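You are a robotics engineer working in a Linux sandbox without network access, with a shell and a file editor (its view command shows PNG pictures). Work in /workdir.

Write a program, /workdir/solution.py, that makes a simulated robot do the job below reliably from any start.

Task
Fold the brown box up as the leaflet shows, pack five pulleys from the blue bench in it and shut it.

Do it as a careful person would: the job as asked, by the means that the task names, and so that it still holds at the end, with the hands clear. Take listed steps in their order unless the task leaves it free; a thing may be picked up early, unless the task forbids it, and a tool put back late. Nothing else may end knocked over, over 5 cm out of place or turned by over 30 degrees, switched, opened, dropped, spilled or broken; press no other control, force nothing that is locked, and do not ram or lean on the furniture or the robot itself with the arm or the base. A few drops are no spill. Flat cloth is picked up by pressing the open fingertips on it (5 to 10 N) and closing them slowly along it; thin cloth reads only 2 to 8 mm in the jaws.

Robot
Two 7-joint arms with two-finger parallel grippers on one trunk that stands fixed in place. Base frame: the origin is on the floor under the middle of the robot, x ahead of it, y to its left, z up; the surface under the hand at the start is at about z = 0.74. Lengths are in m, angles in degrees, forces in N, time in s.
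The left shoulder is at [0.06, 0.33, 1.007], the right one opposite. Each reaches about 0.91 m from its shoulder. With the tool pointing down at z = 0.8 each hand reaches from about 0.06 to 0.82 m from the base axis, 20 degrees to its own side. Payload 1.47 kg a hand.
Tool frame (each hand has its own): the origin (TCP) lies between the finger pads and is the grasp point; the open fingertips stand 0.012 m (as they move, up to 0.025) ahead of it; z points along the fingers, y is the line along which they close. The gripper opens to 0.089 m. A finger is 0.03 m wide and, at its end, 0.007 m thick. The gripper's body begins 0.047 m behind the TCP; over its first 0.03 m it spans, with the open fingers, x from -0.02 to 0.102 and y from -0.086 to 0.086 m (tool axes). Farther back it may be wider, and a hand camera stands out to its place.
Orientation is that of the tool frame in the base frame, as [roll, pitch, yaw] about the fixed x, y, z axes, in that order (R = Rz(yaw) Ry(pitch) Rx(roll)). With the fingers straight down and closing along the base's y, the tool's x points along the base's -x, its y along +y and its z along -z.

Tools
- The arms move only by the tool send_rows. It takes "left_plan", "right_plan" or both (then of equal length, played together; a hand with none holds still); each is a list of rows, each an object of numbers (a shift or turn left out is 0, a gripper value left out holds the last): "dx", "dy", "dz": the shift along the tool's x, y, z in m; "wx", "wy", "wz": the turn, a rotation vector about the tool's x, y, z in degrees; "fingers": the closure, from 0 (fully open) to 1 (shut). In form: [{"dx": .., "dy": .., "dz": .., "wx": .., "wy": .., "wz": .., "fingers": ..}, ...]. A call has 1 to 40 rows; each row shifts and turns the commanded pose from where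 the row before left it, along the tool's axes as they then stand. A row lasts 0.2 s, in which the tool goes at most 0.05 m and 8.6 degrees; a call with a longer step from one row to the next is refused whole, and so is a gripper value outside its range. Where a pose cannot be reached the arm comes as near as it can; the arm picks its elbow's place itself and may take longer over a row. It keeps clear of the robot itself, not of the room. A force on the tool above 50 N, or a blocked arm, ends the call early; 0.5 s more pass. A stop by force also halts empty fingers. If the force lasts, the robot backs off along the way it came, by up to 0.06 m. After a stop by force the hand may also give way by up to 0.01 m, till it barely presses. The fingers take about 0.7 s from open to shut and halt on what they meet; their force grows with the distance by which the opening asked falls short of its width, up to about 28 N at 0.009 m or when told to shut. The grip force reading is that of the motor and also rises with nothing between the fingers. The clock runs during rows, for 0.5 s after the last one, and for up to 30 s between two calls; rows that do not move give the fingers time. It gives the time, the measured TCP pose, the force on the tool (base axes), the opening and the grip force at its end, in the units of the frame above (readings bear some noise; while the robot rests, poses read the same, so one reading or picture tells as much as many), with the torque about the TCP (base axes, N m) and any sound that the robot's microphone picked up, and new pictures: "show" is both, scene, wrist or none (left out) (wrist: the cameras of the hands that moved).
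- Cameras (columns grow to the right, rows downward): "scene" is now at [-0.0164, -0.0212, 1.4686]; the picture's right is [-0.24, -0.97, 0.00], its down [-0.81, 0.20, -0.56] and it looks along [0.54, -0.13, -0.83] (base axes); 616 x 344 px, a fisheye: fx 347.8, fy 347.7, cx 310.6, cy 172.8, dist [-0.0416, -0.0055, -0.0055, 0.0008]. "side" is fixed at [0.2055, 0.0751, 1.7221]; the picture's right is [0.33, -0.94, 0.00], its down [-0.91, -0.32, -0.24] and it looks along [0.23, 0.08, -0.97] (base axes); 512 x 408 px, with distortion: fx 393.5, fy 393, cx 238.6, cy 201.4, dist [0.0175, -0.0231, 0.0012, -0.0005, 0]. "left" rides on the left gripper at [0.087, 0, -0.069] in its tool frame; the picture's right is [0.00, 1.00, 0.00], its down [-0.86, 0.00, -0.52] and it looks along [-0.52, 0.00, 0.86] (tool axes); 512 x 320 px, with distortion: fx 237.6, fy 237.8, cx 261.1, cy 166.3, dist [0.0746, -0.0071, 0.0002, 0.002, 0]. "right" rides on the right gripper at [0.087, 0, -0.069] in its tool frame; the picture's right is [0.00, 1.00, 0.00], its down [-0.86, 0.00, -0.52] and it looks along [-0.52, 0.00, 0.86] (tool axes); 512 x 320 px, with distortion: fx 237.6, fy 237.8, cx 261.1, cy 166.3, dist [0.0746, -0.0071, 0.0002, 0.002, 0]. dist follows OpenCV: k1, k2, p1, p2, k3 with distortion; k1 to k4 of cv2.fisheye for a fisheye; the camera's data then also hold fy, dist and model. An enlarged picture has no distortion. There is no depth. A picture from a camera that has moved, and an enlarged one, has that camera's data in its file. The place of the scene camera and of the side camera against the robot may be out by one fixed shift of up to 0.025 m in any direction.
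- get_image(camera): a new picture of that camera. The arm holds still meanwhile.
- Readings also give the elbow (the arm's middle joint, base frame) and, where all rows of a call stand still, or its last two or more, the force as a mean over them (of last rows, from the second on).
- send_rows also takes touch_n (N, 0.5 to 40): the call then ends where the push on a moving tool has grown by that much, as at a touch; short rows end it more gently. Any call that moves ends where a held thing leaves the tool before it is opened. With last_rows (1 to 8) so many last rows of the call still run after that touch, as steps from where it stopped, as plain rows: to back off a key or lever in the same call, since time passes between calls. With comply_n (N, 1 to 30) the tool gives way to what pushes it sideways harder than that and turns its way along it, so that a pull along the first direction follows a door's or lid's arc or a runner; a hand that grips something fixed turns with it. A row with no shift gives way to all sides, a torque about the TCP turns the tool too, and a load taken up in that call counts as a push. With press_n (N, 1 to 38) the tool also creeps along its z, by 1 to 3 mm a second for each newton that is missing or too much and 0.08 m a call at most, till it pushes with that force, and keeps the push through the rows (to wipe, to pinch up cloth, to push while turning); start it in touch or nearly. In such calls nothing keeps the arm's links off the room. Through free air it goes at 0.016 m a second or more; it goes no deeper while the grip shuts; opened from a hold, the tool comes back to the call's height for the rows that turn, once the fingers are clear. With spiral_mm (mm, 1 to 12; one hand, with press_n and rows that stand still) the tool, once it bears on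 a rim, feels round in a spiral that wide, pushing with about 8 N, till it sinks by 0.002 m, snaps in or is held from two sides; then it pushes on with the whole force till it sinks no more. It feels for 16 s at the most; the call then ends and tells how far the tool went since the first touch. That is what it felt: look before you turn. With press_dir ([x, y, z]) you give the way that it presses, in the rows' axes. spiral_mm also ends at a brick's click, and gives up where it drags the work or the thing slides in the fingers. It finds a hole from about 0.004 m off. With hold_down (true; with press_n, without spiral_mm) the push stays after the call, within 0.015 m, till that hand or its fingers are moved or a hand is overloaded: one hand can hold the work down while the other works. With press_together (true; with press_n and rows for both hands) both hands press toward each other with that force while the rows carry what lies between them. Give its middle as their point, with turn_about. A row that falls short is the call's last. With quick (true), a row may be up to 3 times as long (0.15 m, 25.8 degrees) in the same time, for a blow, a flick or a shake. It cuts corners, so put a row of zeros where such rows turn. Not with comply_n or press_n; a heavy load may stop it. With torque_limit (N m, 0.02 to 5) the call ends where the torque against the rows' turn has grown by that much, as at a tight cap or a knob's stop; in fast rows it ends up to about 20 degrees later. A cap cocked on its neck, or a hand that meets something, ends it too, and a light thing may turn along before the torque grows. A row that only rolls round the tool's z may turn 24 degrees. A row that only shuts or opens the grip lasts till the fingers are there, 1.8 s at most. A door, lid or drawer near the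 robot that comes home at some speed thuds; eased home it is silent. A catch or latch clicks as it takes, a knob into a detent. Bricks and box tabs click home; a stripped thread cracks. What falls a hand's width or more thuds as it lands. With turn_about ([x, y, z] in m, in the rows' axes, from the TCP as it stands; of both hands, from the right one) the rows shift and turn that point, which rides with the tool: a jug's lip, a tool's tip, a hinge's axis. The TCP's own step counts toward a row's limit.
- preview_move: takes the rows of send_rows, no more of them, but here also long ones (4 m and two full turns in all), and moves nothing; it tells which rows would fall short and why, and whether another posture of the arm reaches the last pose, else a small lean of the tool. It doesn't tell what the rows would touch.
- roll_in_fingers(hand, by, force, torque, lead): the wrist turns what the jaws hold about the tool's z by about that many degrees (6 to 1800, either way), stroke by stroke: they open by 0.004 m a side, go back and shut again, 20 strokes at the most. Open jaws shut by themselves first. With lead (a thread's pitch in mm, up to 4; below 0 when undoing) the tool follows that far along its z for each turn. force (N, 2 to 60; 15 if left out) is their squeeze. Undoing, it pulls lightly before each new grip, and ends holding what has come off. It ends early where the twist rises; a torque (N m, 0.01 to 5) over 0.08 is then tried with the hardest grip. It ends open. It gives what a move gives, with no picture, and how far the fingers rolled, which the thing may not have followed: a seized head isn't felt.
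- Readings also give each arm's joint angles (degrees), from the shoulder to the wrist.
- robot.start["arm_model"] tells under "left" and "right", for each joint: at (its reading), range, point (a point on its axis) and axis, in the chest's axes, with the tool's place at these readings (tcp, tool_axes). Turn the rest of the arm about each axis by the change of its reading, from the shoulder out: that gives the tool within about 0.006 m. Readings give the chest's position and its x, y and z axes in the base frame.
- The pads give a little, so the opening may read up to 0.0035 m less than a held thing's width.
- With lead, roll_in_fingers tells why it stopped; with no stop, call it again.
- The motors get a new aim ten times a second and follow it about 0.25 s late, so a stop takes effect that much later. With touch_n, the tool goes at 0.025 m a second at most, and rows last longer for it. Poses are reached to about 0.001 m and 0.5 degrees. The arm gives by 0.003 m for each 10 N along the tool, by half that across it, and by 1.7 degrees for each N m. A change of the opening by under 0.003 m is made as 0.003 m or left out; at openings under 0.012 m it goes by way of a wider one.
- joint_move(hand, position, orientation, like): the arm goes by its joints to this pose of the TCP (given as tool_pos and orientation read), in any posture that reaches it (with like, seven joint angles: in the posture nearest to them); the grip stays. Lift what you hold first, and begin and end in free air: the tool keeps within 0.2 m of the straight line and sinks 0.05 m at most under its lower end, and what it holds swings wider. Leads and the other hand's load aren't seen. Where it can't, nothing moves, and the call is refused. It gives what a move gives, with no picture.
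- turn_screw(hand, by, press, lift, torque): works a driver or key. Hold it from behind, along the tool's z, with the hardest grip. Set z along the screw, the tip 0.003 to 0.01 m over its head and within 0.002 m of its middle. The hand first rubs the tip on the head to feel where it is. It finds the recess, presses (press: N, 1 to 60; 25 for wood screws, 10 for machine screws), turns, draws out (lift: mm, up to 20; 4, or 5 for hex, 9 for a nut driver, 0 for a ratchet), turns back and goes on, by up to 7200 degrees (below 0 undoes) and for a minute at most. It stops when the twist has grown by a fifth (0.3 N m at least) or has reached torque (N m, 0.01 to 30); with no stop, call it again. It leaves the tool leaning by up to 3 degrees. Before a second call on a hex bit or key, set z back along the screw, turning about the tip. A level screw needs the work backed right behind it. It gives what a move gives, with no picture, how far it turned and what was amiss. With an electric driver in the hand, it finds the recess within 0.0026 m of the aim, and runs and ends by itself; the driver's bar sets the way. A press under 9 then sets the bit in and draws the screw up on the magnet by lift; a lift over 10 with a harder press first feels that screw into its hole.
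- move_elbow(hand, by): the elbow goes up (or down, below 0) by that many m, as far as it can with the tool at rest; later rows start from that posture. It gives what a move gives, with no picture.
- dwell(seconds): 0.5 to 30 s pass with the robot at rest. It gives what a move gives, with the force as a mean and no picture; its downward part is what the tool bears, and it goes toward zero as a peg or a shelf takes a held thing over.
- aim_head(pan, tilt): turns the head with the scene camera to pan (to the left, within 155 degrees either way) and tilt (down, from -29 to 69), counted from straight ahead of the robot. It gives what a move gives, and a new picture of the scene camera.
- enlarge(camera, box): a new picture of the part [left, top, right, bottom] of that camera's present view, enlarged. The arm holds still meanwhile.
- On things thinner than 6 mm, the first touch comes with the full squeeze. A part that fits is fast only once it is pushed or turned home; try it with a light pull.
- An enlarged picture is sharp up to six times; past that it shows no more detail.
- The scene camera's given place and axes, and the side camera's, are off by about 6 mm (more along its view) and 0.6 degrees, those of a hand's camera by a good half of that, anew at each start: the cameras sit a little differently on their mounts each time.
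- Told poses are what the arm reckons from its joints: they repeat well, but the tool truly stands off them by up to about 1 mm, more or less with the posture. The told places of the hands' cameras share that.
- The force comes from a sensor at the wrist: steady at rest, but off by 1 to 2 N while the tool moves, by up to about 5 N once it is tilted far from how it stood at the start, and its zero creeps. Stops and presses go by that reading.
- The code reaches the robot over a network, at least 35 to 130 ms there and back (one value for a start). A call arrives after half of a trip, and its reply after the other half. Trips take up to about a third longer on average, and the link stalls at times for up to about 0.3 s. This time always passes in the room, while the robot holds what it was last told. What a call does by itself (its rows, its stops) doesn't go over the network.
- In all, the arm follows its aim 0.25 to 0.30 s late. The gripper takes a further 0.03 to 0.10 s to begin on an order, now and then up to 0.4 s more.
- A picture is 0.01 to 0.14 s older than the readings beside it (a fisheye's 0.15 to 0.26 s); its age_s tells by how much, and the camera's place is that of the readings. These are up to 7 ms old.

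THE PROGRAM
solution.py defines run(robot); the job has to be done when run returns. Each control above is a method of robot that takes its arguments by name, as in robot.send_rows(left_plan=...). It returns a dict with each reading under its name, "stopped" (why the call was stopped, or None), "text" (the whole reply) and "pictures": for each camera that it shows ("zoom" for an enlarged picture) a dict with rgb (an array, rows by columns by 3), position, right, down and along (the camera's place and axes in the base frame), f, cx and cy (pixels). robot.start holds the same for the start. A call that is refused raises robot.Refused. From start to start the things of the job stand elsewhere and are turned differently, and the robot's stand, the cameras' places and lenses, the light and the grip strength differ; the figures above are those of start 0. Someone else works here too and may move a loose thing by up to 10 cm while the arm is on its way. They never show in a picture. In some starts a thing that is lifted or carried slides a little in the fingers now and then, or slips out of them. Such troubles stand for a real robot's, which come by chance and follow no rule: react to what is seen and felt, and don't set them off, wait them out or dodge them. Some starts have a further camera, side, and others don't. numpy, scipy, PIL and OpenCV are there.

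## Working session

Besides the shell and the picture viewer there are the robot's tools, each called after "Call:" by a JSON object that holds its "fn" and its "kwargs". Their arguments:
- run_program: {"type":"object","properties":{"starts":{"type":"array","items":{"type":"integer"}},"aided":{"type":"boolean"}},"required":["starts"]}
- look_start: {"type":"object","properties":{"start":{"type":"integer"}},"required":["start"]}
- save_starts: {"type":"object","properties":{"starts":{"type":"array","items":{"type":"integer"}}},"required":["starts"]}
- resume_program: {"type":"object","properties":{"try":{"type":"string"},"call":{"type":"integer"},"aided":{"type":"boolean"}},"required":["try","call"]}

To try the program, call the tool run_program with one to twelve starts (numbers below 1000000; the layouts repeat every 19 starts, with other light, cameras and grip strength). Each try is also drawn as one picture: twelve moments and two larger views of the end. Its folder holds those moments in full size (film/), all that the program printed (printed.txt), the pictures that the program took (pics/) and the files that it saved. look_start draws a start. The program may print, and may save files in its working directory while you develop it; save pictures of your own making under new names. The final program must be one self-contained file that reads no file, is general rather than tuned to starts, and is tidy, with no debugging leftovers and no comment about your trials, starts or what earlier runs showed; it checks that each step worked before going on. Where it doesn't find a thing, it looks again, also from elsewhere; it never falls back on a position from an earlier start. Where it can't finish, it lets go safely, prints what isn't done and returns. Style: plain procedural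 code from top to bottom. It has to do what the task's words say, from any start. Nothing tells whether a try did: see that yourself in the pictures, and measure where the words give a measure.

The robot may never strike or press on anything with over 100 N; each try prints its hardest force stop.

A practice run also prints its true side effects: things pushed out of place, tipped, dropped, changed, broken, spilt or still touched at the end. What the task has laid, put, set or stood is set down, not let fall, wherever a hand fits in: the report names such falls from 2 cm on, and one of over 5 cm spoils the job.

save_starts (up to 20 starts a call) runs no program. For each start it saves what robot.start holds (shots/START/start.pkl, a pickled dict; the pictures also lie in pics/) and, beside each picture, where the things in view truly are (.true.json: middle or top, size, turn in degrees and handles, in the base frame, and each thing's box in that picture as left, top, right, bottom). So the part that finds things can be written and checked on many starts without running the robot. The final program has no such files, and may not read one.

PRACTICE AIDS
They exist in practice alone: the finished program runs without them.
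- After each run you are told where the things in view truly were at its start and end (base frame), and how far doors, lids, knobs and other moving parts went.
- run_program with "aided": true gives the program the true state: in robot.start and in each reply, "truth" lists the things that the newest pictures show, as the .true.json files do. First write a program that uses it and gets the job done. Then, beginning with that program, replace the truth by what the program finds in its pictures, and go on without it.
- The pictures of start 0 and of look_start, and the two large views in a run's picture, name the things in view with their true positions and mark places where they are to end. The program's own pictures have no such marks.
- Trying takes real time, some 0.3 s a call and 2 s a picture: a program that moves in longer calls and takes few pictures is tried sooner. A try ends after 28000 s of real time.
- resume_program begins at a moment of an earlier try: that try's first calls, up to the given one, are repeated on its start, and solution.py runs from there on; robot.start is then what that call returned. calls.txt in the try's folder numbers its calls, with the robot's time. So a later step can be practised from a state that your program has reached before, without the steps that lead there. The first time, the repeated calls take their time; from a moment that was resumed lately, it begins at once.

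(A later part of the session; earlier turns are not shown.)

```bash
cd /workdir && cat dev/core.py && cat b.sh && cat dev/m2.py && cat dev/main.py
```

```text
import math
from types import SimpleNamespace

import cv2
import numpy as np
from scipy.optimize import least_squares
from scipy.spatial.transform import Rotation

# The blank in its own frame: u away from the robot, v toward the lid, z up from the bench.
BENCH_Z = 0.74
CARD = 0.003
SIDE_HINGE, SIDE_WIDTH = 0.0915, 0.049
FRONT_EAR_HINGE, FRONT_EAR_LENGTH = -0.0928, 0.060
BACK_EAR_HINGE, BACK_EAR_LENGTH = 0.0935, 0.055
WALL_HINGE, WALL_HEIGHT, WALL_TOP, INNER_WALL = 0.0965, 0.048, 0.007, 0.047
LID_LENGTH, FLAP_LENGTH = 0.183, 0.040
WING_HINGE, WING_WIDTH = 0.087, 0.040
PULLEY_RADIUS, PULLEY_HEIGHT = 0.025, 0.018
WORK_Y = 0.18

# The gripper in its tool frame.
OPEN, SHUT = 0.0, 1.0
SHUT_TIP, OPEN_TIP = 0.0243, 0.0115
FINGER_HALF_WIDTH, FINGER_THICKNESS, HALF_GAP = 0.015, 0.0065, 0.0445
TIP = np.array([0, 0, SHUT_TIP])
GIVE = np.array([0.00085, 0.00085, 0.0003])

U, V, Z = np.eye(3)
HANDS = ("left", "right")
S = SimpleNamespace()


class Failed(Exception):
    """A step that could not be finished."""


def sin(degrees):
    return math.sin(math.radians(degrees))


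def cos(degrees):
    return math.cos(math.radians(degrees))


def turn(axis, degrees):
    return Rotation.from_rotvec(np.asarray(axis, float) * math.radians(degrees)).as_matrix()


def angle_between(a, b):
    return math.degrees(Rotation.from_matrix(a.T @ b).magnitude())


# ---------------------------------------------------------------- readings and frames

def note(reply):
    S.now.update(reply)
    return reply


def pose(hand):
    return (np.array(S.now[hand + "_tool_pos"]),
            Rotation.from_euler("xyz", S.now[hand + "_orientation"], degrees=True).as_matrix())


def force(hand):
    """The force on the tool in the box's axes."""
    return S.axes.T @ np.array(S.now[hand + "_wrist_force"])


def resync(hand):
    """Takes the commanded pose from the readings, less what the arm gives under its load."""
    position, axes = pose(hand)
    load = axes.T @ np.array(S.now[hand + "_wrist_force"])
    S.aim[hand] = (position - axes @ (np.array([0.00015, 0.00015, 0.0003]) * load), axes)


def set_box(x, y, yaw):
    S.origin, S.yaw, S.axes = np.array([x, y, BENCH_Z]), yaw, turn(Z, yaw)


def to_world(point):
    return S.origin + S.axes @ np.asarray(point, float)


def grip_axes(yaw, lean_u=0, lean_v=0):
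    """Fingers down, the camera turned from the robot's side by yaw, the wrist leaning toward +u and +v."""
    return turn(V, lean_u) @ turn(U, -lean_v) @ turn(Z, yaw) @ np.diag([-1.0, 1.0, -1.0])


def at(point, axes, fingers=None, part=TIP):
    """The waypoint that puts a part of the gripper at a point, both given in the box's frame."""
    return to_world(np.asarray(point, float) - axes @ part), S.axes @ axes, fingers


def where(hand, part=TIP):
    position, axes = pose(hand)
    return S.axes.T @ (position + axes @ part - S.origin)


def lowest_part(axes):
    """The point of the shut fingertips that meets a level surface first."""
    down = axes.T @ -Z
    corner = np.array([FINGER_HALF_WIDTH - 0.002, FINGER_THICKNESS, 0])
    return TIP + corner * np.sign(np.round(down, 2))


# ---------------------------------------------------------------- moving

def rows_through(start, waypoints, counts):
    position, axes = start
    rows = []
    for (goal, goal_axes, fingers), count in zip(waypoints, counts):
        spin = Rotation.from_matrix(axes.T @ goal_axes).as_rotvec() / count
        for _ in range(count):
            values = [*(axes.T @ (goal - position) / count), *np.degrees(spin)]
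            rows.append(dict(zip(("dx", "dy", "dz", "wx", "wy", "wz"), map(float, values))))
            if fingers is not None:
                rows[-1]["fingers"] = float(fingers)
            axes = axes @ Rotation.from_rotvec(spin).as_matrix()
        position = goal
    return rows


def move_hands(plans, step=0.045, **options):
    """Moves one hand or both through equally many waypoints; tells whether a touch ended the move."""
    counts = None
    for hand, waypoints in plans.items():
        poses = [S.aim[hand]] + list(waypoints)
        needed = [max(1, math.ceil(max(np.linalg.norm(b[0] - a[0]) / step, angle_between(a[1], b[1]) / 8) - 1e-6))
                  for a, b in zip(poses, poses[1:])]
        counts = needed if counts is None else np.maximum(counts, needed)
    rows = {hand: rows_through(S.aim[hand], waypoints, counts) for hand, waypoints in plans.items()}
    for first in range(0, sum(counts), 40):
        reply = note(S.robot.send_rows(**{hand + "_plan": r[first:first + 40] for hand, r in rows.items()}, **options))
        short = [line for line in reply["text"].split("\n") if "out of reach" in line]
        if short or reply["stopped"]:
            for hand in plans:
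                resync(hand)
            if short or "touch_n" not in options:
                raise Failed(short[0] if short else reply["stopped"])
            return True
    for hand, waypoints in plans.items():
        S.aim[hand] = waypoints[-1][:2]
    return False


def move(hand, waypoints, **options):
    return move_hands({hand: waypoints}, **options)


def moved(hand, offset, fingers=None):
    """The waypoint at an offset, in the box's axes, from where the hand is told to be."""
    position, axes = S.aim[hand]
    return position + S.axes @ np.asarray(offset, float), axes, fingers


def approach(hand, waypoint, height=0.07, **options):
    """Comes down on a waypoint from above, taking the commanded pose afresh from the readings on the way."""
    move(hand, [(waypoint[0] + height * Z, *waypoint[1:])])
    S.aim[hand] = pose(hand)
    return move(hand, [waypoint], **options)


def press(hand, newtons, rows=6, **options):
    down = S.aim[hand][1].T @ -Z
    note(S.robot.send_rows(**{hand + "_plan": [{}] * rows}, press_n=newtons, press_dir=down.tolist(), **options))
    resync(hand)


def forward_kinematics(hand, angles):
    arm = S.arms[hand]
    rotation, shift = np.eye(3), np.zeros(3)
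    for angle, zero, point, axis in zip(angles, arm["at"], np.array(arm["point"]), arm["axis"]):
        joint = turn(axis, angle - zero)
        shift = shift + rotation @ (point - joint @ point)
        rotation = rotation @ joint
    return S.chest + shift + rotation @ arm["tcp"], rotation @ np.array(arm["tool_axes"]).T


def posture(hand, position, axes):
    """Joint angles for a pose, with the elbow straight up and the wrist least twisted."""
    def error(free):
        reached, reached_axes = forward_kinematics(hand, np.insert(free, 2, 0))
        return np.r_[reached - position, 0.3 * Rotation.from_matrix(reached_axes @ axes.T).as_rotvec()]

    reach = position - S.chest - S.arms[hand]["point"][0]
    swing = math.degrees(math.atan2(reach[1], reach[0])) * (1 if hand == "right" else -1)
    limits = np.delete(S.arms[hand]["range"], 2, axis=0).T
    fits = [least_squares(error, [swing, 0, 110, 0, 70, roll], bounds=limits, max_nfev=30) for roll in (-110, 0, 110)]
    best = min(fits, key=lambda fit: 1e6 * fit.cost + abs(fit.x[3]) / 100)
    return np.insert(best.x, 2, 0)


def travel(hand, waypoint):
    """Goes by the joints to a pose in free air, which also brings the elbow back to its place."""
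    position, axes, _ = waypoint
    reply = note(S.robot.joint_move(hand=hand, position=position.tolist(),
                                    orientation=Rotation.from_matrix(axes).as_euler("xyz", degrees=True).tolist(),
                                    like=posture(hand, position, axes).tolist()))
    S.aim[hand] = pose(hand)
    if reply["stopped"]:
        raise Failed(reply["stopped"])


def begin(robot):
    S.robot, S.now = robot, dict(robot.start)
    S.arms, S.chest = robot.start["arm_model"], np.array(robot.start["chest position"])
    S.aim = {hand: pose(hand) for hand in HANDS}
    set_box(0, 0, 0)
cat dev/core.py dev/steps.py dev/dbg.py ${1:-dev/main.py} > solution.py; python -m py_compile solution.py

def run(robot):
    begin(robot); look('',"side,scene");true_box()
    fold_sides()
    fold_ears()
    roll_front_wall()

def run(robot):
    begin(robot); edge=EDGES[layout()]
    ready();joints()
    make_room(edge)
    look('',"scene,side");true_box()
    drag_blank(edge+0.122,WORK_Y);look('dragged');true_box();joints()
    print('overhang',edge-(S.origin[0]-0.1405))
    fold_sides()
    fold_ears()
    roll_front_wall()
```

```bash
cd /workdir && cat dev/steps.py && cat dev/dbg.py
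```

```text
# ---------------------------------------------------------------- making room

def ready():
    """Lifts both hands clear and turns them to their working postures."""
    move_hands({hand: [(np.array([min(S.aim[hand][0][0], 0.42), S.aim[hand][0][1], 1.08]), S.aim[hand][1], OPEN)] for hand in HANDS})
    travel("right", (np.array([0.35, -0.38, 1.05]), grip_axes(180), None))
    travel("left", (np.array([0.30, 0.58, 1.05]), grip_axes(270), None))


def pulley_grip(pulley, others):
    """The way to hold a pulley that keeps the fingers farthest from the others."""
    def room(yaw):
        closing = grip_axes(yaw)[:2, 1]
        return min([np.linalg.norm(pulley + side * 0.04 * closing - other) for other in others for side in (-1, 1)] + [0.06])
    return grip_axes(max((180, 200, 160, 220, 140, 240, 260), key=room))


def above(xy, height, axes, fingers=None):
    return np.array([xy[0], xy[1], BENCH_Z + height]), axes, fingers


def make_room(edge):
    pulleys = true_pulleys()
    for index in np.argsort([-p[1] for p in pulleys]):
        pulley = pulleys[index]
        if pulley[1] < WORK_Y - 0.25:
            continue
        others = [p for p in pulleys if p is not pulley]
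        spots = [np.array([x, y]) for x in np.arange(edge + 0.05, edge + 0.32, 0.01) for y in np.arange(-0.22, WORK_Y - 0.26, 0.01)]
        spot = max(spots, key=lambda s: min(0.085, *(np.linalg.norm(s - o) for o in others)) - 0.01 * np.linalg.norm(s - pulley))
        axes = pulley_grip(pulley, others)
        move("right", [above(pulley, 0.08, axes, 0.2), above(pulley, 0.025, axes)])
        move("right", [above(pulley, 0.025, axes, SHUT)])
        print("gap", S.now["right_finger_gap"], S.now["right_grip_force"])
        end = pulley_grip(spot, others)
        move("right", [above(pulley, 0.05, axes), above(spot, 0.05, end)])
        print("weight", force("right"))
        move("right", [above(spot, 0.026, end)], step=0.01)
        move("right", [above(spot, 0.026, end, 0.25)])
        print("gap", S.now["right_finger_gap"])
        move("right", [above(spot, 0.08, end)])
        pulleys[index] = spot


def pin(hand, point, axes, newtons):
    """Presses the card down on the bench with the shut fingertips, and keeps pressing."""
    part = lowest_part(axes)
    approach(hand, at([*point, CARD + 0.003], axes, SHUT, part))
    press(hand, newtons)
    move(hand, [moved(hand, force(hand) * [0.0007, 0.0007, 0])])
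    press(hand, newtons, rows=2, hold_down=True)


def drag_blank(x, y):
    """Slides the blank under both hands' fingertips to a place, square to the robot."""
    points = {"left": np.array([0, 0.2, CARD]), "right": np.array([0, -0.135, CARD])}
    axes = {"left": grip_axes(270), "right": grip_axes(180, -15, -15)}
    start = np.array([*S.origin[:2], S.yaw])

    def plans(stages):
        result = {hand: [] for hand in HANDS}
        for share, height in stages:
            set_box(*(start + share * (np.array([x, y, 0]) - start)))
            for hand in HANDS:
                result[hand].append((to_world(points[hand] + height * Z) - axes[hand] @ lowest_part(axes[hand]), axes[hand], SHUT))
        return result

    move_hands(plans([(0, 0.1), (0, 0.02)]))
    S.aim = {hand: pose(hand) for hand in HANDS}
    move_hands(plans([(0, 0.003)]))
    move_hands(plans([(0, -0.004)]), step=0.002)
    sb("drag0")
    move_hands(plans([(share, -0.004) for share in np.linspace(0.125, 1, 8)]), step=0.012)
    sb("drag1")
    move_hands(plans([(1, 0.1)]))


# ---------------------------------------------------------------- folding

def pad_pose(hinge, inward, length, angle, lean, axes, overlap, depth):
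    """The waypoint at which the open gripper's outer pad bears on a panel that stands at an angle about its hinge."""
    axes = turn(np.cross(inward, Z), lean) @ axes
    outward = -inward * cos(angle) + Z * sin(angle)
    normal = inward * sin(angle) + Z * cos(angle)
    edge = hinge + length * outward + CARD / 2 * (Z - normal)
    slope = min(lean, 90 - angle)
    point = edge + overlap * (inward * sin(slope) - Z * cos(slope)) + depth * (inward * cos(slope) + Z * sin(slope))
    part = np.array([lowest_part(axes)[0], -HALF_GAP * np.sign((axes.T @ inward)[1]), OPEN_TIP])
    S.part = part
    return at(point, axes, OPEN, part)


def lift_hand(hand, height=0.08):
    move(hand, [moved(hand, height * Z)])


def score_far_panel(hinge, width, v_left, v_right):
    """Starts a far panel's crease: one hand holds it down, the other tilts the card up by its overhanging near edge."""
    pin("left", (hinge + width / 2 + 0.004, v_left), grip_axes(270, 0, 15), 35)

    def pad(angle, depth):
        return pad_pose(np.array([hinge, v_right, 0]), U, 2 * hinge + width, angle, 20, grip_axes(270, 0, -15), 0.011, depth)

    start = pad(0, -0.008)
    approach("right", start, 0.08)
    move("right", [pad(0, 0.0035)], step=0.006)
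    sb('edge',right=S.part)
    move("right", [pad(a, 0.0035) for a in (2, 5, 10, 16, 22, 28, 34, 40, 46, 52)], step=0.025)
    sb('top',right=S.part)
    move("right", [pad(a, 0.0) for a in range(45, 0, -5)] + [start], step=0.025)
    move("left", [moved("left", 0.06 * Z)], step=0.02)


def fold_panel(hand, hinge, inward, width, axes, start, peak):
    """Folds a panel right over with the open gripper's pad, so that it stands when it springs back."""
    def pad(angle, depth):
        return pad_pose(hinge, inward, width, angle, np.interp(angle, [60, 100], [20, 0]), axes, 0.011, depth)

    first = pad(start, 0)
    first = (first[0] - 0.011 * S.axes @ inward, *first[1:])
    approach(hand, first)
    move(hand, [pad(start, 0.003)], step=0.006)
    sb('edge',**{hand:S.part})
    move(hand, [pad(a, np.interp(a, [20, 90, 170], [0.003, 0.003, 0.001])) for a in np.linspace(start, peak - 12, 14)[1:]], step=0.012)
    sb('near peak',**{hand:S.part})
    move(hand, [pad(peak + a, 0.002) for a in (-6, 0, 6, 12)], step=0.005, touch_n=4)
    sb('peak',**{hand:S.part})
    move(hand, [pad(a, -0.002) for a in np.linspace(peak - 10, 70, 5)], step=0.02)
    lift_hand(hand, 0.05)


def fold_sides():
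    score_far_panel(SIDE_HINGE, SIDE_WIDTH, 0.07, -0.06)
    look('scored');true_box()
    pin("left", (0, 0.07), grip_axes(270, 0, 20), 35)
    fold_panel("right", np.array([-SIDE_HINGE, -0.05, 0]), U, SIDE_WIDTH, grip_axes(270, 0, -20), 0, 145)
    lift_hand("left")
    look('near');true_box()
    pin("right", (0, -0.07), grip_axes(270, 0, -20), 35)
    fold_panel("left", np.array([SIDE_HINGE, 0.06, 0]), -U, SIDE_WIDTH, grip_axes(270, 0, 15), 18, 145)
    look('far');true_box()


def fold_ear(hand, side, hinge_v, axes):
    """Swings an ear round, nearly against its side, with the shut fingers."""
    along, inward = np.sign(hinge_v) * V, -side * U
    hinge = np.array([side * SIDE_HINGE, hinge_v, 0.007])

    def finger(angle, slack=0.0):
        normal = inward * cos(angle) - along * sin(angle)
        behind = 0.0105 * abs(cos(angle)) + 0.0165 * abs(sin(angle)) + slack
        point = hinge + 0.035 * (along * cos(angle) + inward * sin(angle)) - behind * normal
        return at(point + (axes @ (TIP - lowest_part(axes)))[2] * Z, axes, SHUT)

    approach(hand, finger(0, 0.036))
    move(hand, [finger(a) for a in np.linspace(0, 168, 13)], step=0.018)
    sb('ear')
    last = finger(110, 0.008)
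    move(hand, [finger(140, 0.004), last, (last[0] + 0.07 * Z, *last[1:])])


def fold_ears():
    for side in (1, -1):
        fold_ear("left", side, BACK_EAR_HINGE, grip_axes(270, 10 * (side < 0), 15))
    lift_hand("right")
    look('back ears');true_box()
    pin("left", (0, 0.135), grip_axes(270, 0, 20), 20)
    for side in (1, -1):
        fold_ear("right", side, FRONT_EAR_HINGE, grip_axes(270, 0, -15))
    lift_hand("left")
    look('front ears');true_box()


def tilt(hand, grip, axes, hinge_v, angle):
    """Pinches a standing panel and tilts the card by it about a crease whose far panel the other hand holds down."""
    hinge = np.array([0, hinge_v, CARD / 2])
    sense = np.sign(grip[1] - hinge_v)

    def held(a):
        rotation = turn(U, sense * a)
        return at(hinge + rotation @ (grip - hinge), rotation @ axes, SHUT)

    approach(hand, at(grip, axes, 0.35))
    move(hand, [held(0)])
    print('pinch',S.now[hand+'_finger_gap']);sb('pinch')
    move(hand, [held(a) for a in np.linspace(0, angle, 9)[1:]], step=0.025)
    sb('tilt');look('tilt')
    move(hand, [held(a) for a in np.linspace(angle, 0, 7)[1:]], step=0.03)
    move(hand, [at(grip, axes, 0.35)])
    lift_hand(hand, 0.06)


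def finger_edge(gap, side, axes, outer):
    """The lower edge of the finger on one side along v: that of its outer face, or of its pad."""
    tip = SHUT_TIP + 0.055 * (math.sqrt(1 - (gap / 0.11 - 0.155) ** 2) - 0.988)
    return np.array([0, np.sign((axes.T @ V)[1]) * side * (gap / 2 + outer * FINGER_THICKNESS), tip])


def closure(gap):
    return 1 - gap / (2 * HALF_GAP)


def roll_front_wall():
    pin("right", (0, -0.138), grip_axes(180, 0, -25), 35)
    tilt("left", np.array([SIDE_HINGE, 0.06, 0.025]), grip_axes(270, 0, 20), -WALL_HINGE, 42)
    move("right", [moved("right", [0, -0.02, 0.07])], step=0.02)
    look('scored');true_box()
    pin("left", (0, 0.06), grip_axes(180, 0, 25), 30)
    foot = np.array([0, -WALL_HINGE, CARD / 2])
    top = foot + WALL_HEIGHT * Z
    length = WALL_HEIGHT + WALL_TOP + INNER_WALL

    def pusher(point, lean, gap, outer=True):
        axes = grip_axes(180, 0, -lean)
        S.part=finger_edge(gap, 1, axes, outer)
        return at(point, axes, closure(gap), finger_edge(gap, 1, axes, outer))

    def raising(angle, slack=0.0):
        edge = foot + length * (Z * sin(angle) - V * cos(angle))
        slope = min(25, 90 - angle)
        return pusher(edge + 0.018 * (V * sin(slope) - Z * cos(slope)) - (0.004 + slack) * V, 25, 0)

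    approach("right", raising(16, 0.02))
    move("right", [raising(a) for a in np.linspace(16, 90, 9)], step=0.015)
    sb('up',right=S.part);look('up')
    for a,gap in ((30,0),(60,0.033),(90,0.033)):
        move("right", [pusher(top + 0.034 * (Z * cos(b) + V * sin(b)) + 0.002 * Z * sin(b), 25, gap) for b in (a-20,a-10,a)], step=0.008)
        sb(a,right=S.part);look(a)
    for z,lean in ((0.042,15),(0.03,5),(0.016,0)):
        move("right", [pusher(np.array([0, -WALL_HINGE + 0.030, z]), lean, 0.033, False)], step=0.005)
        sb(z,right=S.part);look(z)
    for gap in (0.024,0.016,0.0):
        move("right", [at([0, -WALL_HINGE - 0.002 + max(gap,0.01) / 2, 0.016], grip_axes(180), closure(gap))]*2, step=0.003)
        sb(gap);look(gap);print(S.now['right_finger_gap'],S.now['text'][:0],[l for l in S.now['text'].split('\n') if 'click' in l or 'sound' in l])
    move("right", [moved("right", [0,0,0], closure(0.03))])
    look('opened')
    lift_hand("right");lift_hand("left");look('free')

# ---- development only
import pickle, time
np.set_printoptions(precision=4,suppress=True,linewidth=200)
S.truth={};S.pul=[]
_note=note
def note(r):
    for t in r.get('truth',[]) or []:
        S.truth[t['name'].replace('brown box ','')]=t
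    return _note(r)
_begin=begin
def begin(robot):
    if 'arm_model' not in robot.start: robot.start['arm_model']=pickle.load(open('/workdir/shots/0/start.pkl','rb'))['arm_model']
    _begin(robot);note(robot.start)
    if S.now['time_s']>0:
        for h in HANDS: resync(h)
def sb(tag='',**parts):
    print(tag,'t',S.now['time_s'],*[f"{h[0]} {np.round(where(h,parts.get(h,TIP))*1000,1)} F{np.round(force(h),1)}" for h in HANDS],S.now.get('sound',''))
def look(tag='',cam='side'):
    new=set()
    for c in cam.split(','):
        r=note(S.robot.get_image(camera=c))
        new|={t['name'].replace('brown box ','') for t in r['truth']}
    b=S.truth['brown box']
    print(tag,' '.join(f"{''.join(w[0] for w in k.split())+('' if k!='lid' else 'id')}={t['now']:.0f}" for k,t in sorted(S.truth.items()) if 'now' in t and k in new and abs(t['now'])>0),b['centre'],b['yaw'])
def true_box():
    t=S.truth['brown box'];yaw=t['yaw']
    a=[math.degrees(math.atan2(x['axis'][1],x['axis'][0])) for k,x in S.truth.items() if k in('front wall','back wall') and 'axis' in x]
    if a: yaw=np.mean([(y+90)%180-90 for y in a])
    if abs(yaw-t['yaw'])>1: yaw=t['yaw']
    set_box(t['centre'][0],t['centre'][1],yaw)
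def true_pulleys():
    P=[]
    for c in ('scene','side'):
        for t in note(S.robot.get_image(camera=c))['truth']:
            if t['name']=='pulley' and all(np.hypot(*(np.array(t['centre'][:2])-p))>0.01 for p in P): P.append(np.array(t['centre'][:2]))
    return P
EDGES={0:.27,4:.215,12:.215,16:.215,17:.365}
def layout():
    C={0:(.485,.201),4:(.424,.209),12:(.373,.191),16:(.386,.248),17:(.577,.324)}
    c=S.truth['brown box']['centre']
    return min(C,key=lambda k:np.hypot(C[k][0]-c[0],C[k][1]-c[1]))
def joints(): print([S.now[h+'_joint angles'] for h in HANDS])
```

Call:
{"fn": "resume_program", "kwargs": {"try": "024_start0", "call": 30, "aided": true}}

```text
start 0: the program crashed; ended at 189 s after 103 calls; force stops 0; side effects: parts box is still touched; parts box front is still touched; parts box inner is still touched; picture: runs/026_start0/film.png
truly, at the start (base frame, m): brown box middle [0.485, 0.201, 0.741], turned 1.0 degrees; pulley middle [0.38, -0.144, 0.749], turned -88.0 degrees; brown box inside top [0.485, 0.203, 0.743], turned 1.0 degrees; pulley middle [0.361, -0.007, 0.749], turned -87.0 degrees; pulley middle [0.502, -0.148, 0.749], turned -13.0 degrees; pulley middle [0.45, -0.025, 0.749], turned -40.0 degrees; pulley middle [0.542, -0.063, 0.749], turned 5.0 degrees; brown box left side middle [0.369, 0.2, 0.741], turned to 0.0 degrees (shut 90.0, open 0.0); brown box inner wall middle [0.487, 0.026, 0.741], turned to 0.0 degrees (shut 90.0, open 0.0); brown box left front ear middle [0.371, 0.077, 0.741], turned to -0.0 degrees (shut 90.0, open 0.0); brown box front wall middle [0.486, 0.081, 0.741], turned to -0.0 degrees (shut 90.0, open 0.0); brown box left back ear middle [0.368, 0.32, 0.741],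 turned to 0.0 degrees (shut 90.0, open 0.0); brown box back wall middle [0.483, 0.322, 0.741], turned to -0.0 degrees (shut 90.0, open 0.0); brown box wall top middle [0.487, 0.053, 0.741], turned to -0.0 degrees (shut 90.0, open 0.0); brown box right side middle [0.601, 0.203, 0.741], turned to 0.0 degrees (shut 90.0, open 0.0); brown box right front ear middle [0.602, 0.08, 0.741], turned to -0.0 degrees (shut 90.0, open 0.0)
truly, at the end (base frame, m): brown box middle [0.399, 0.173, 0.741], turned -1.0 degrees; pulley middle [0.322, -0.21, 0.749], turned -87.0 degrees; brown box inside top [0.399, 0.174, 0.743], turned -1.0 degrees; pulley middle [0.591, -0.139, 0.749], turned -41.0 degrees; pulley middle [0.549, -0.219, 0.749], turned 85.0 degrees; pulley middle [0.38, -0.144, 0.749], turned -88.0 degrees; pulley middle [0.502, -0.148, 0.749], turned -13.0 degrees; brown box wall top middle [0.398, 0.088, 0.786], turned to 125.1 degrees (shut 90.0, open 0.0); brown box front wall middle [0.398, 0.081, 0.765], turned to 100.9 degrees (shut 90.0, open 0.0); brown box inner wall middle [0.398, 0.104, 0.765], turned to 6.3 degrees (shut 90.0, open 0.0); brown box back wall middle [0.401, 0.293, 0.742], turned to 1.5 degrees (shut 90.0, open 0.0); brown box left back ear middle [0.32, 0.272, 0.775], turned to 79.1 degrees (shut 90.0, open 0.0); brown box right back ear middle [0.481, 0.27, 0.775], turned to 78.7 degrees (shut 90.0, open 0.0); brown box left front ear middle [0.3, 0.109, 0.765], turned to 169.7 degrees (shut 90.0, open 0.0); brown box right front ear middle [0.497, 0.107, 0.765], turned to 169.8 degrees (shut 90.0, open 0.0); brown box left side middle [0.296, 0.174, 0.763], turned to 60.4 degrees (shut 90.0, open 0.0)
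truly, parts that move: brown box left side turns from 90 (shut) to 0 (open) degrees: 0 at the start, 0 to 132.5 on the way, 60.4 at the end; brown box inner wall turns from 90 (shut) to 0 (open) degrees: 0 at the start, 0 to 13.3 on the way, 6.3 at the end; brown box left front ear turns from 90 (shut) to 0 (open) degrees: -0 at the start, -1.2 to 171.4 on the way, 169.7 at the end; brown box front wall turns from 90 (shut) to 0 (open) degrees: -0 at the start, -0.1 to 109.7 on the way, 100.9 at the end; brown box left back ear turns from 90 (shut) to 0 (open) degrees: 0 at the start, -1.4 to 156.3 on the way, 79.1 at the end; brown box back wall turns from 90 (shut) to 0 (open) degrees: -0 at the start, -0 to 19.3 on the way, 1.5 at the end; brown box wall top turns from 90 (shut) to 0 (open) degrees: -0 at the start, -0 to 125.1 on the way, 125.1 at the end; brown box right side turns from 90 (shut) to 0 (open) degrees: 0 at the start, -0.1 to 131.9 on the way, 65.1 at the end
31.7    3. ] F[-0.1  3.  35.6] 
tilt t 158.5 l [ 91.    7.9 122.7] F[ 2.1  2.8 -2.1] r [   1.7 -131.2    3. ] F[ 0.1  4.1 35.4] 
tilt bw=2 fw=41 lfe=80 ls=59 rbe=79 rfe=87 rs=90 wt=2 [0.401, 0.158, 0.805] 1.0
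scored bw=2 fw=7 lbe=79 lfe=80 rbe=79 rfe=80 rs=70 wt=1 [0.399, 0.171, 0.741] -1.0
up t 178.5 l [-1.5 55.2  3.4] F[-0.   0.3 30.6] r [   1.  -100.7   88.7] F[-0.1 -1.9  5.6] 
up bw=2 fw=70 iw=13 lbe=79 lfe=80 rbe=79 rfe=82 rs=70 wt=23 [0.399, 0.173, 0.741] -1.0
30 t 180.1 l [-1.5 55.2  3.3] F[ 0.2  1.  31.4] r [ -0.3 -80.2  80.9] F[-0.1 -1.4  2.3] 
30 bw=2 fw=93 iw=6 lbe=79 lfe=99 rbe=79 rfe=97 rs=69 wt=15 [0.399, 0.173, 0.741] -1.0
60 t 181.6 l [-1.5 55.3  3.3] F[-0.1  1.4 31.6] r [ -0.4 -66.9  70.8] F[ 0.2 -1.6  5.4] 
60 bw=2 fw=102 iw=10 lbe=79 lfe=119 rbe=79 rfe=132 rs=67 wt=21 [0.399, 0.173, 0.741] -1.0
90 t 183.0 l [-1.5 55.2  3.4] F[ 0.2  0.7 30.7] r [ -0.2 -59.2  58.5] F[-1.5  1.8 10.8] 
90 bw=2 fw=107 iw=11 lbe=79 lfe=138 rbe=79 rfe=146 rs=65 wt=42 [0.399, 0.173, 0.741] -1.0
0.042 t 184.2 l [-1.5 55.2  3.4] F[ 0.3  0.7 30.5] r [  0.1 -62.   49.8] F[-0.5  1.9 11.2] 
0.042 bw=2 fw=109 iw=10 lbe=79 lfe=151 ls=60 rbe=79 rfe=152 wt=58 [0.399, 0.173, 0.741] -1.0
0.03 t 185.3 l [-1.5 55.2  3.4] F[ 0.6  0.6 30.1] r [ -0.1 -62.9  36.6] F[1.  2.4 7.7] 
0.03 bw=2 fw=110 iw=8 lbe=79 lfe=169 ls=60 rbe=79 rfe=169 wt=98 [0.399, 0.173, 0.741] -1.0
0.016 t 186.7 l [-1.5 55.2  3.4] F[ 0.3  0.7 31.1] r [ -0.1 -60.1  24.9] F[-0.8  3.9 10.9] 
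0.016 bw=2 fw=110 iw=7 lbe=79 lfe=171 ls=60 rbe=79 rfe=172 wt=114 [0.399, 0.173, 0.741] -1.0
Traceback (most recent call last):
  File "solution.py", line 496, in run
    roll_front_wall()
    ~~~~~~~~~~~~~~~^^
  File "solution.py", line 443, in roll_front_wall
    move("right", [at([0, -WALL_HINGE - 0.002 + max(gap,0.01) / 2, 0.016], grip_axes(180), closure(gap))]*2, step=0.003)
    ~~~~^^^^^^^^^^^^^^^^^^^^^^^^^^^^^^^^^^^^^^^^^^^^^^^^^^^^^^^^^^^^^^^^^^^^^^^^^^^^^^^^^^^^^^^^^^^^^^^^^^^^^^^^^^^^^^^^
  File "solution.py", line 148, in move
    return move_hands({hand: waypoints}, **options)
  File "solution.py", line 140, in move_hands
    raise Failed(short[0] if short else reply["stopped"])
<run_path>.Failed: stopped in row 3 (right hand): the held thing left the tool; the commanded pose is now the measured one
```

```bash
cd /workdir && cat runs/026_start0/printed.txt | head -80; ls runs/026_start0/pics | tail -30
```

```text
  [0.404, 0.184, 0.742] 0.0
edge t 62.6 l [121.3  56.4   6.1] F[-0.7 -3.1 36.3] r [-134.6  -60.2   -9.6] F[ 0.2 -0.1 -0.1] 
top t 65.3 l [121.4  56.3   6.3] F[-0.2 -3.2 36.2] r [-47.2 -60.5 173.4] F[-3.6 -0.9  0.3] 
scored bw=2 fw=0 lbe=1 ls=1 rbe=1 rs=15 [0.403, 0.183, 0.741] 0.0
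edge t 79.6 l [-0.6 57.9  7.4] F[-0.9 -2.3 33.6] r [-135.4  -48.7   -8.9] F[-2.2  0.6 -0.4] 
near peak t 82.9 l [-0.3 58.   7.4] F[-0.4 -1.7 34.3] r [-65.9 -48.8  31.4] F[-3.1 -1.3  3.8] 
peak t 84.1 l [-0.3 58.   7.4] F[ 0.2 -1.7 34.3] r [-64.9 -48.7  30.8] F[-3.5 -0.7  2.7] 
near bw=1 fw=0 lbe=-1 lfe=-1 ls=70 rbe=1 rs=15 [0.403, 0.184, 0.741] 0.0
edge t 98.4 l [135.2  59.5   7.1] F[ 3.6 -0.9  0.2] r [  1.5 -56.4   7.7] F[ 0.   1.7 35.7] 
near peak t 101.7 l [68.1 59.7 31.6] F[2.5 0.3 3.7] r [  1.4 -56.4   7.7] F[ 0.   1.4 35.9] 
peak t 103.0 l [66.2 59.7 31.6] F[ 2.4 -0.2  2.7] r [  1.4 -56.4   7.7] F[ 0.   1.1 36.7] 
far bw=1 lfe=-1 ls=70 rbe=-1 rfe=-1 rs=70 [0.404, 0.186, 0.741] 0.0
ear t 111.8 l [70.5 62.4  8.5] F[-1.2 -0.1 -1. ] r [ -0.2 -58.5   7.7] F[-0.4  1.2 36.4] 
ear t 119.7 l [-70.8  62.6  11.4] F[ 0.2  0.2 -0.5] r [ -0.2 -58.6   7.7] F[ 0.6  2.3 33.7] 
back ears bw=1 lbe=79 lfe=-1 ls=54 rfe=-1 rs=54 [0.401, 0.179, 0.741] 0.0
ear t 134.2 l [  0.3 123.3   7.5] F[-0.2 -1.6 18.4] r [ 70.9 -61.8   9.1] F[-0.8 -0.4  0.2] 
ear t 142.0 l [  0.3 123.3   7.5] F[-0.4 -1.7 18.8] r [-70.9 -60.5  10.6] F[ 0.5 -0.3  0.3] 
front ears bw=1 lbe=79 lfe=81 lid=-1 rbe=79 rfe=80 [0.4, 0.179, 0.741] 0.0
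pinch 0.0027
pinch t 156.3 l [91.8 59.8 26.9] F[1.5 0.4 3.1] r [   1.8 -131.7    3. ] F[-0.1  3.  35.6] 
tilt t 158.5 l [ 91.    7.9 122.7] F[ 2.1  2.8 -2.1] r [   1.7 -131.2    3. ] F[ 0.1  4.1 35.4] 
tilt bw=2 fw=41 lfe=80 ls=59 rbe=79 rfe=87 rs=90 wt=2 [0.401, 0.158, 0.805] 1.0
scored bw=2 fw=7 lbe=79 lfe=80 rbe=79 rfe=80 rs=70 wt=1 [0.399, 0.171, 0.741] -1.0
up t 178.5 l [-1.5 55.2  3.4] F[-0.   0.3 30.6] r [   1.  -100.7   88.7] F[-0.1 -1.9  5.6] 
up bw=2 fw=70 iw=13 lbe=79 lfe=80 rbe=79 rfe=82 rs=70 wt=23 [0.399, 0.173, 0.741] -1.0
30 t 180.1 l [-1.5 55.2  3.3] F[ 0.2  1.  31.4] r [ -0.3 -80.2  80.9] F[-0.1 -1.4  2.3] 
30 bw=2 fw=93 iw=6 lbe=79 lfe=99 rbe=79 rfe=97 rs=69 wt=15 [0.399, 0.173, 0.741] -1.0
60 t 181.6 l [-1.5 55.3  3.3] F[-0.1  1.4 31.6] r [ -0.4 -66.9  70.8] F[ 0.2 -1.6  5.4] 
60 bw=2 fw=102 iw=10 lbe=79 lfe=119 rbe=79 rfe=132 rs=67 wt=21 [0.399, 0.173, 0.741] -1.0
90 t 183.0 l [-1.5 55.2  3.4] F[ 0.2  0.7 30.7] r [ -0.2 -59.2  58.5] F[-1.5  1.8 10.8] 
90 bw=2 fw=107 iw=11 lbe=79 lfe=138 rbe=79 rfe=146 rs=65 wt=42 [0.399, 0.173, 0.741] -1.0
0.042 t 184.2 l [-1.5 55.2  3.4] F[ 0.3  0.7 30.5] r [  0.1 -62.   49.8] F[-0.5  1.9 11.2] 
0.042 bw=2 fw=109 iw=10 lbe=79 lfe=151 ls=60 rbe=79 rfe=152 wt=58 [0.399, 0.173, 0.741] -1.0
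0.03 t 185.3 l [-1.5 55.2  3.4] F[ 0.6  0.6 30.1] r [ -0.1 -62.9  36.6] F[1.  2.4 7.7] 
0.03 bw=2 fw=110 iw=8 lbe=79 lfe=169 ls=60 rbe=79 rfe=169 wt=98 [0.399, 0.173, 0.741] -1.0
0.016 t 186.7 l [-1.5 55.2  3.4] F[ 0.3  0.7 31.1] r [ -0.1 -60.1  24.9] F[-0.8  3.9 10.9] 
0.016 bw=2 fw=110 iw=7 lbe=79 lfe=171 ls=60 rbe=79 rfe=172 wt=114 [0.399, 0.173, 0.741] -1.0
Traceback (most recent call last):
  File "solution.py", line 496, in run
    roll_front_wall()
    ~~~~~~~~~~~~~~~^^
  File "solution.py", line 443, in roll_front_wall
    move("right", [at([0, -WALL_HINGE - 0.002 + max(gap,0.01) / 2, 0.016], grip_axes(180), closure(gap))]*2, step=0.003)
    ~~~~^^^^^^^^^^^^^^^^^^^^^^^^^^^^^^^^^^^^^^^^^^^^^^^^^^^^^^^^^^^^^^^^^^^^^^^^^^^^^^^^^^^^^^^^^^^^^^^^^^^^^^^^^^^^^^^^
  File "solution.py", line 148, in move
    return move_hands({hand: waypoints}, **options)
  File "solution.py", line 140, in move_hands
    raise Failed(short[0] if short else reply["stopped"])
<run_path>.Failed: stopped in row 3 (right hand): the held thing left the tool; the commanded pose is now the measured one
040_scene.json
040_scene.png
055_side.json
055_side.png
072_side.json
072_side.png
088_side.json
088_side.png
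100_side.json
100_side.png
118_side.json
118_side.png
129_side.json
129_side.png
135_side.json
135_side.png
146_side.json
146_side.png
148_side.json
148_side.png
150_side.json
150_side.png
152_side.json
152_side.png
154_side.json
154_side.png
156_side.json
156_side.png
158_side.json
158_side.png
```

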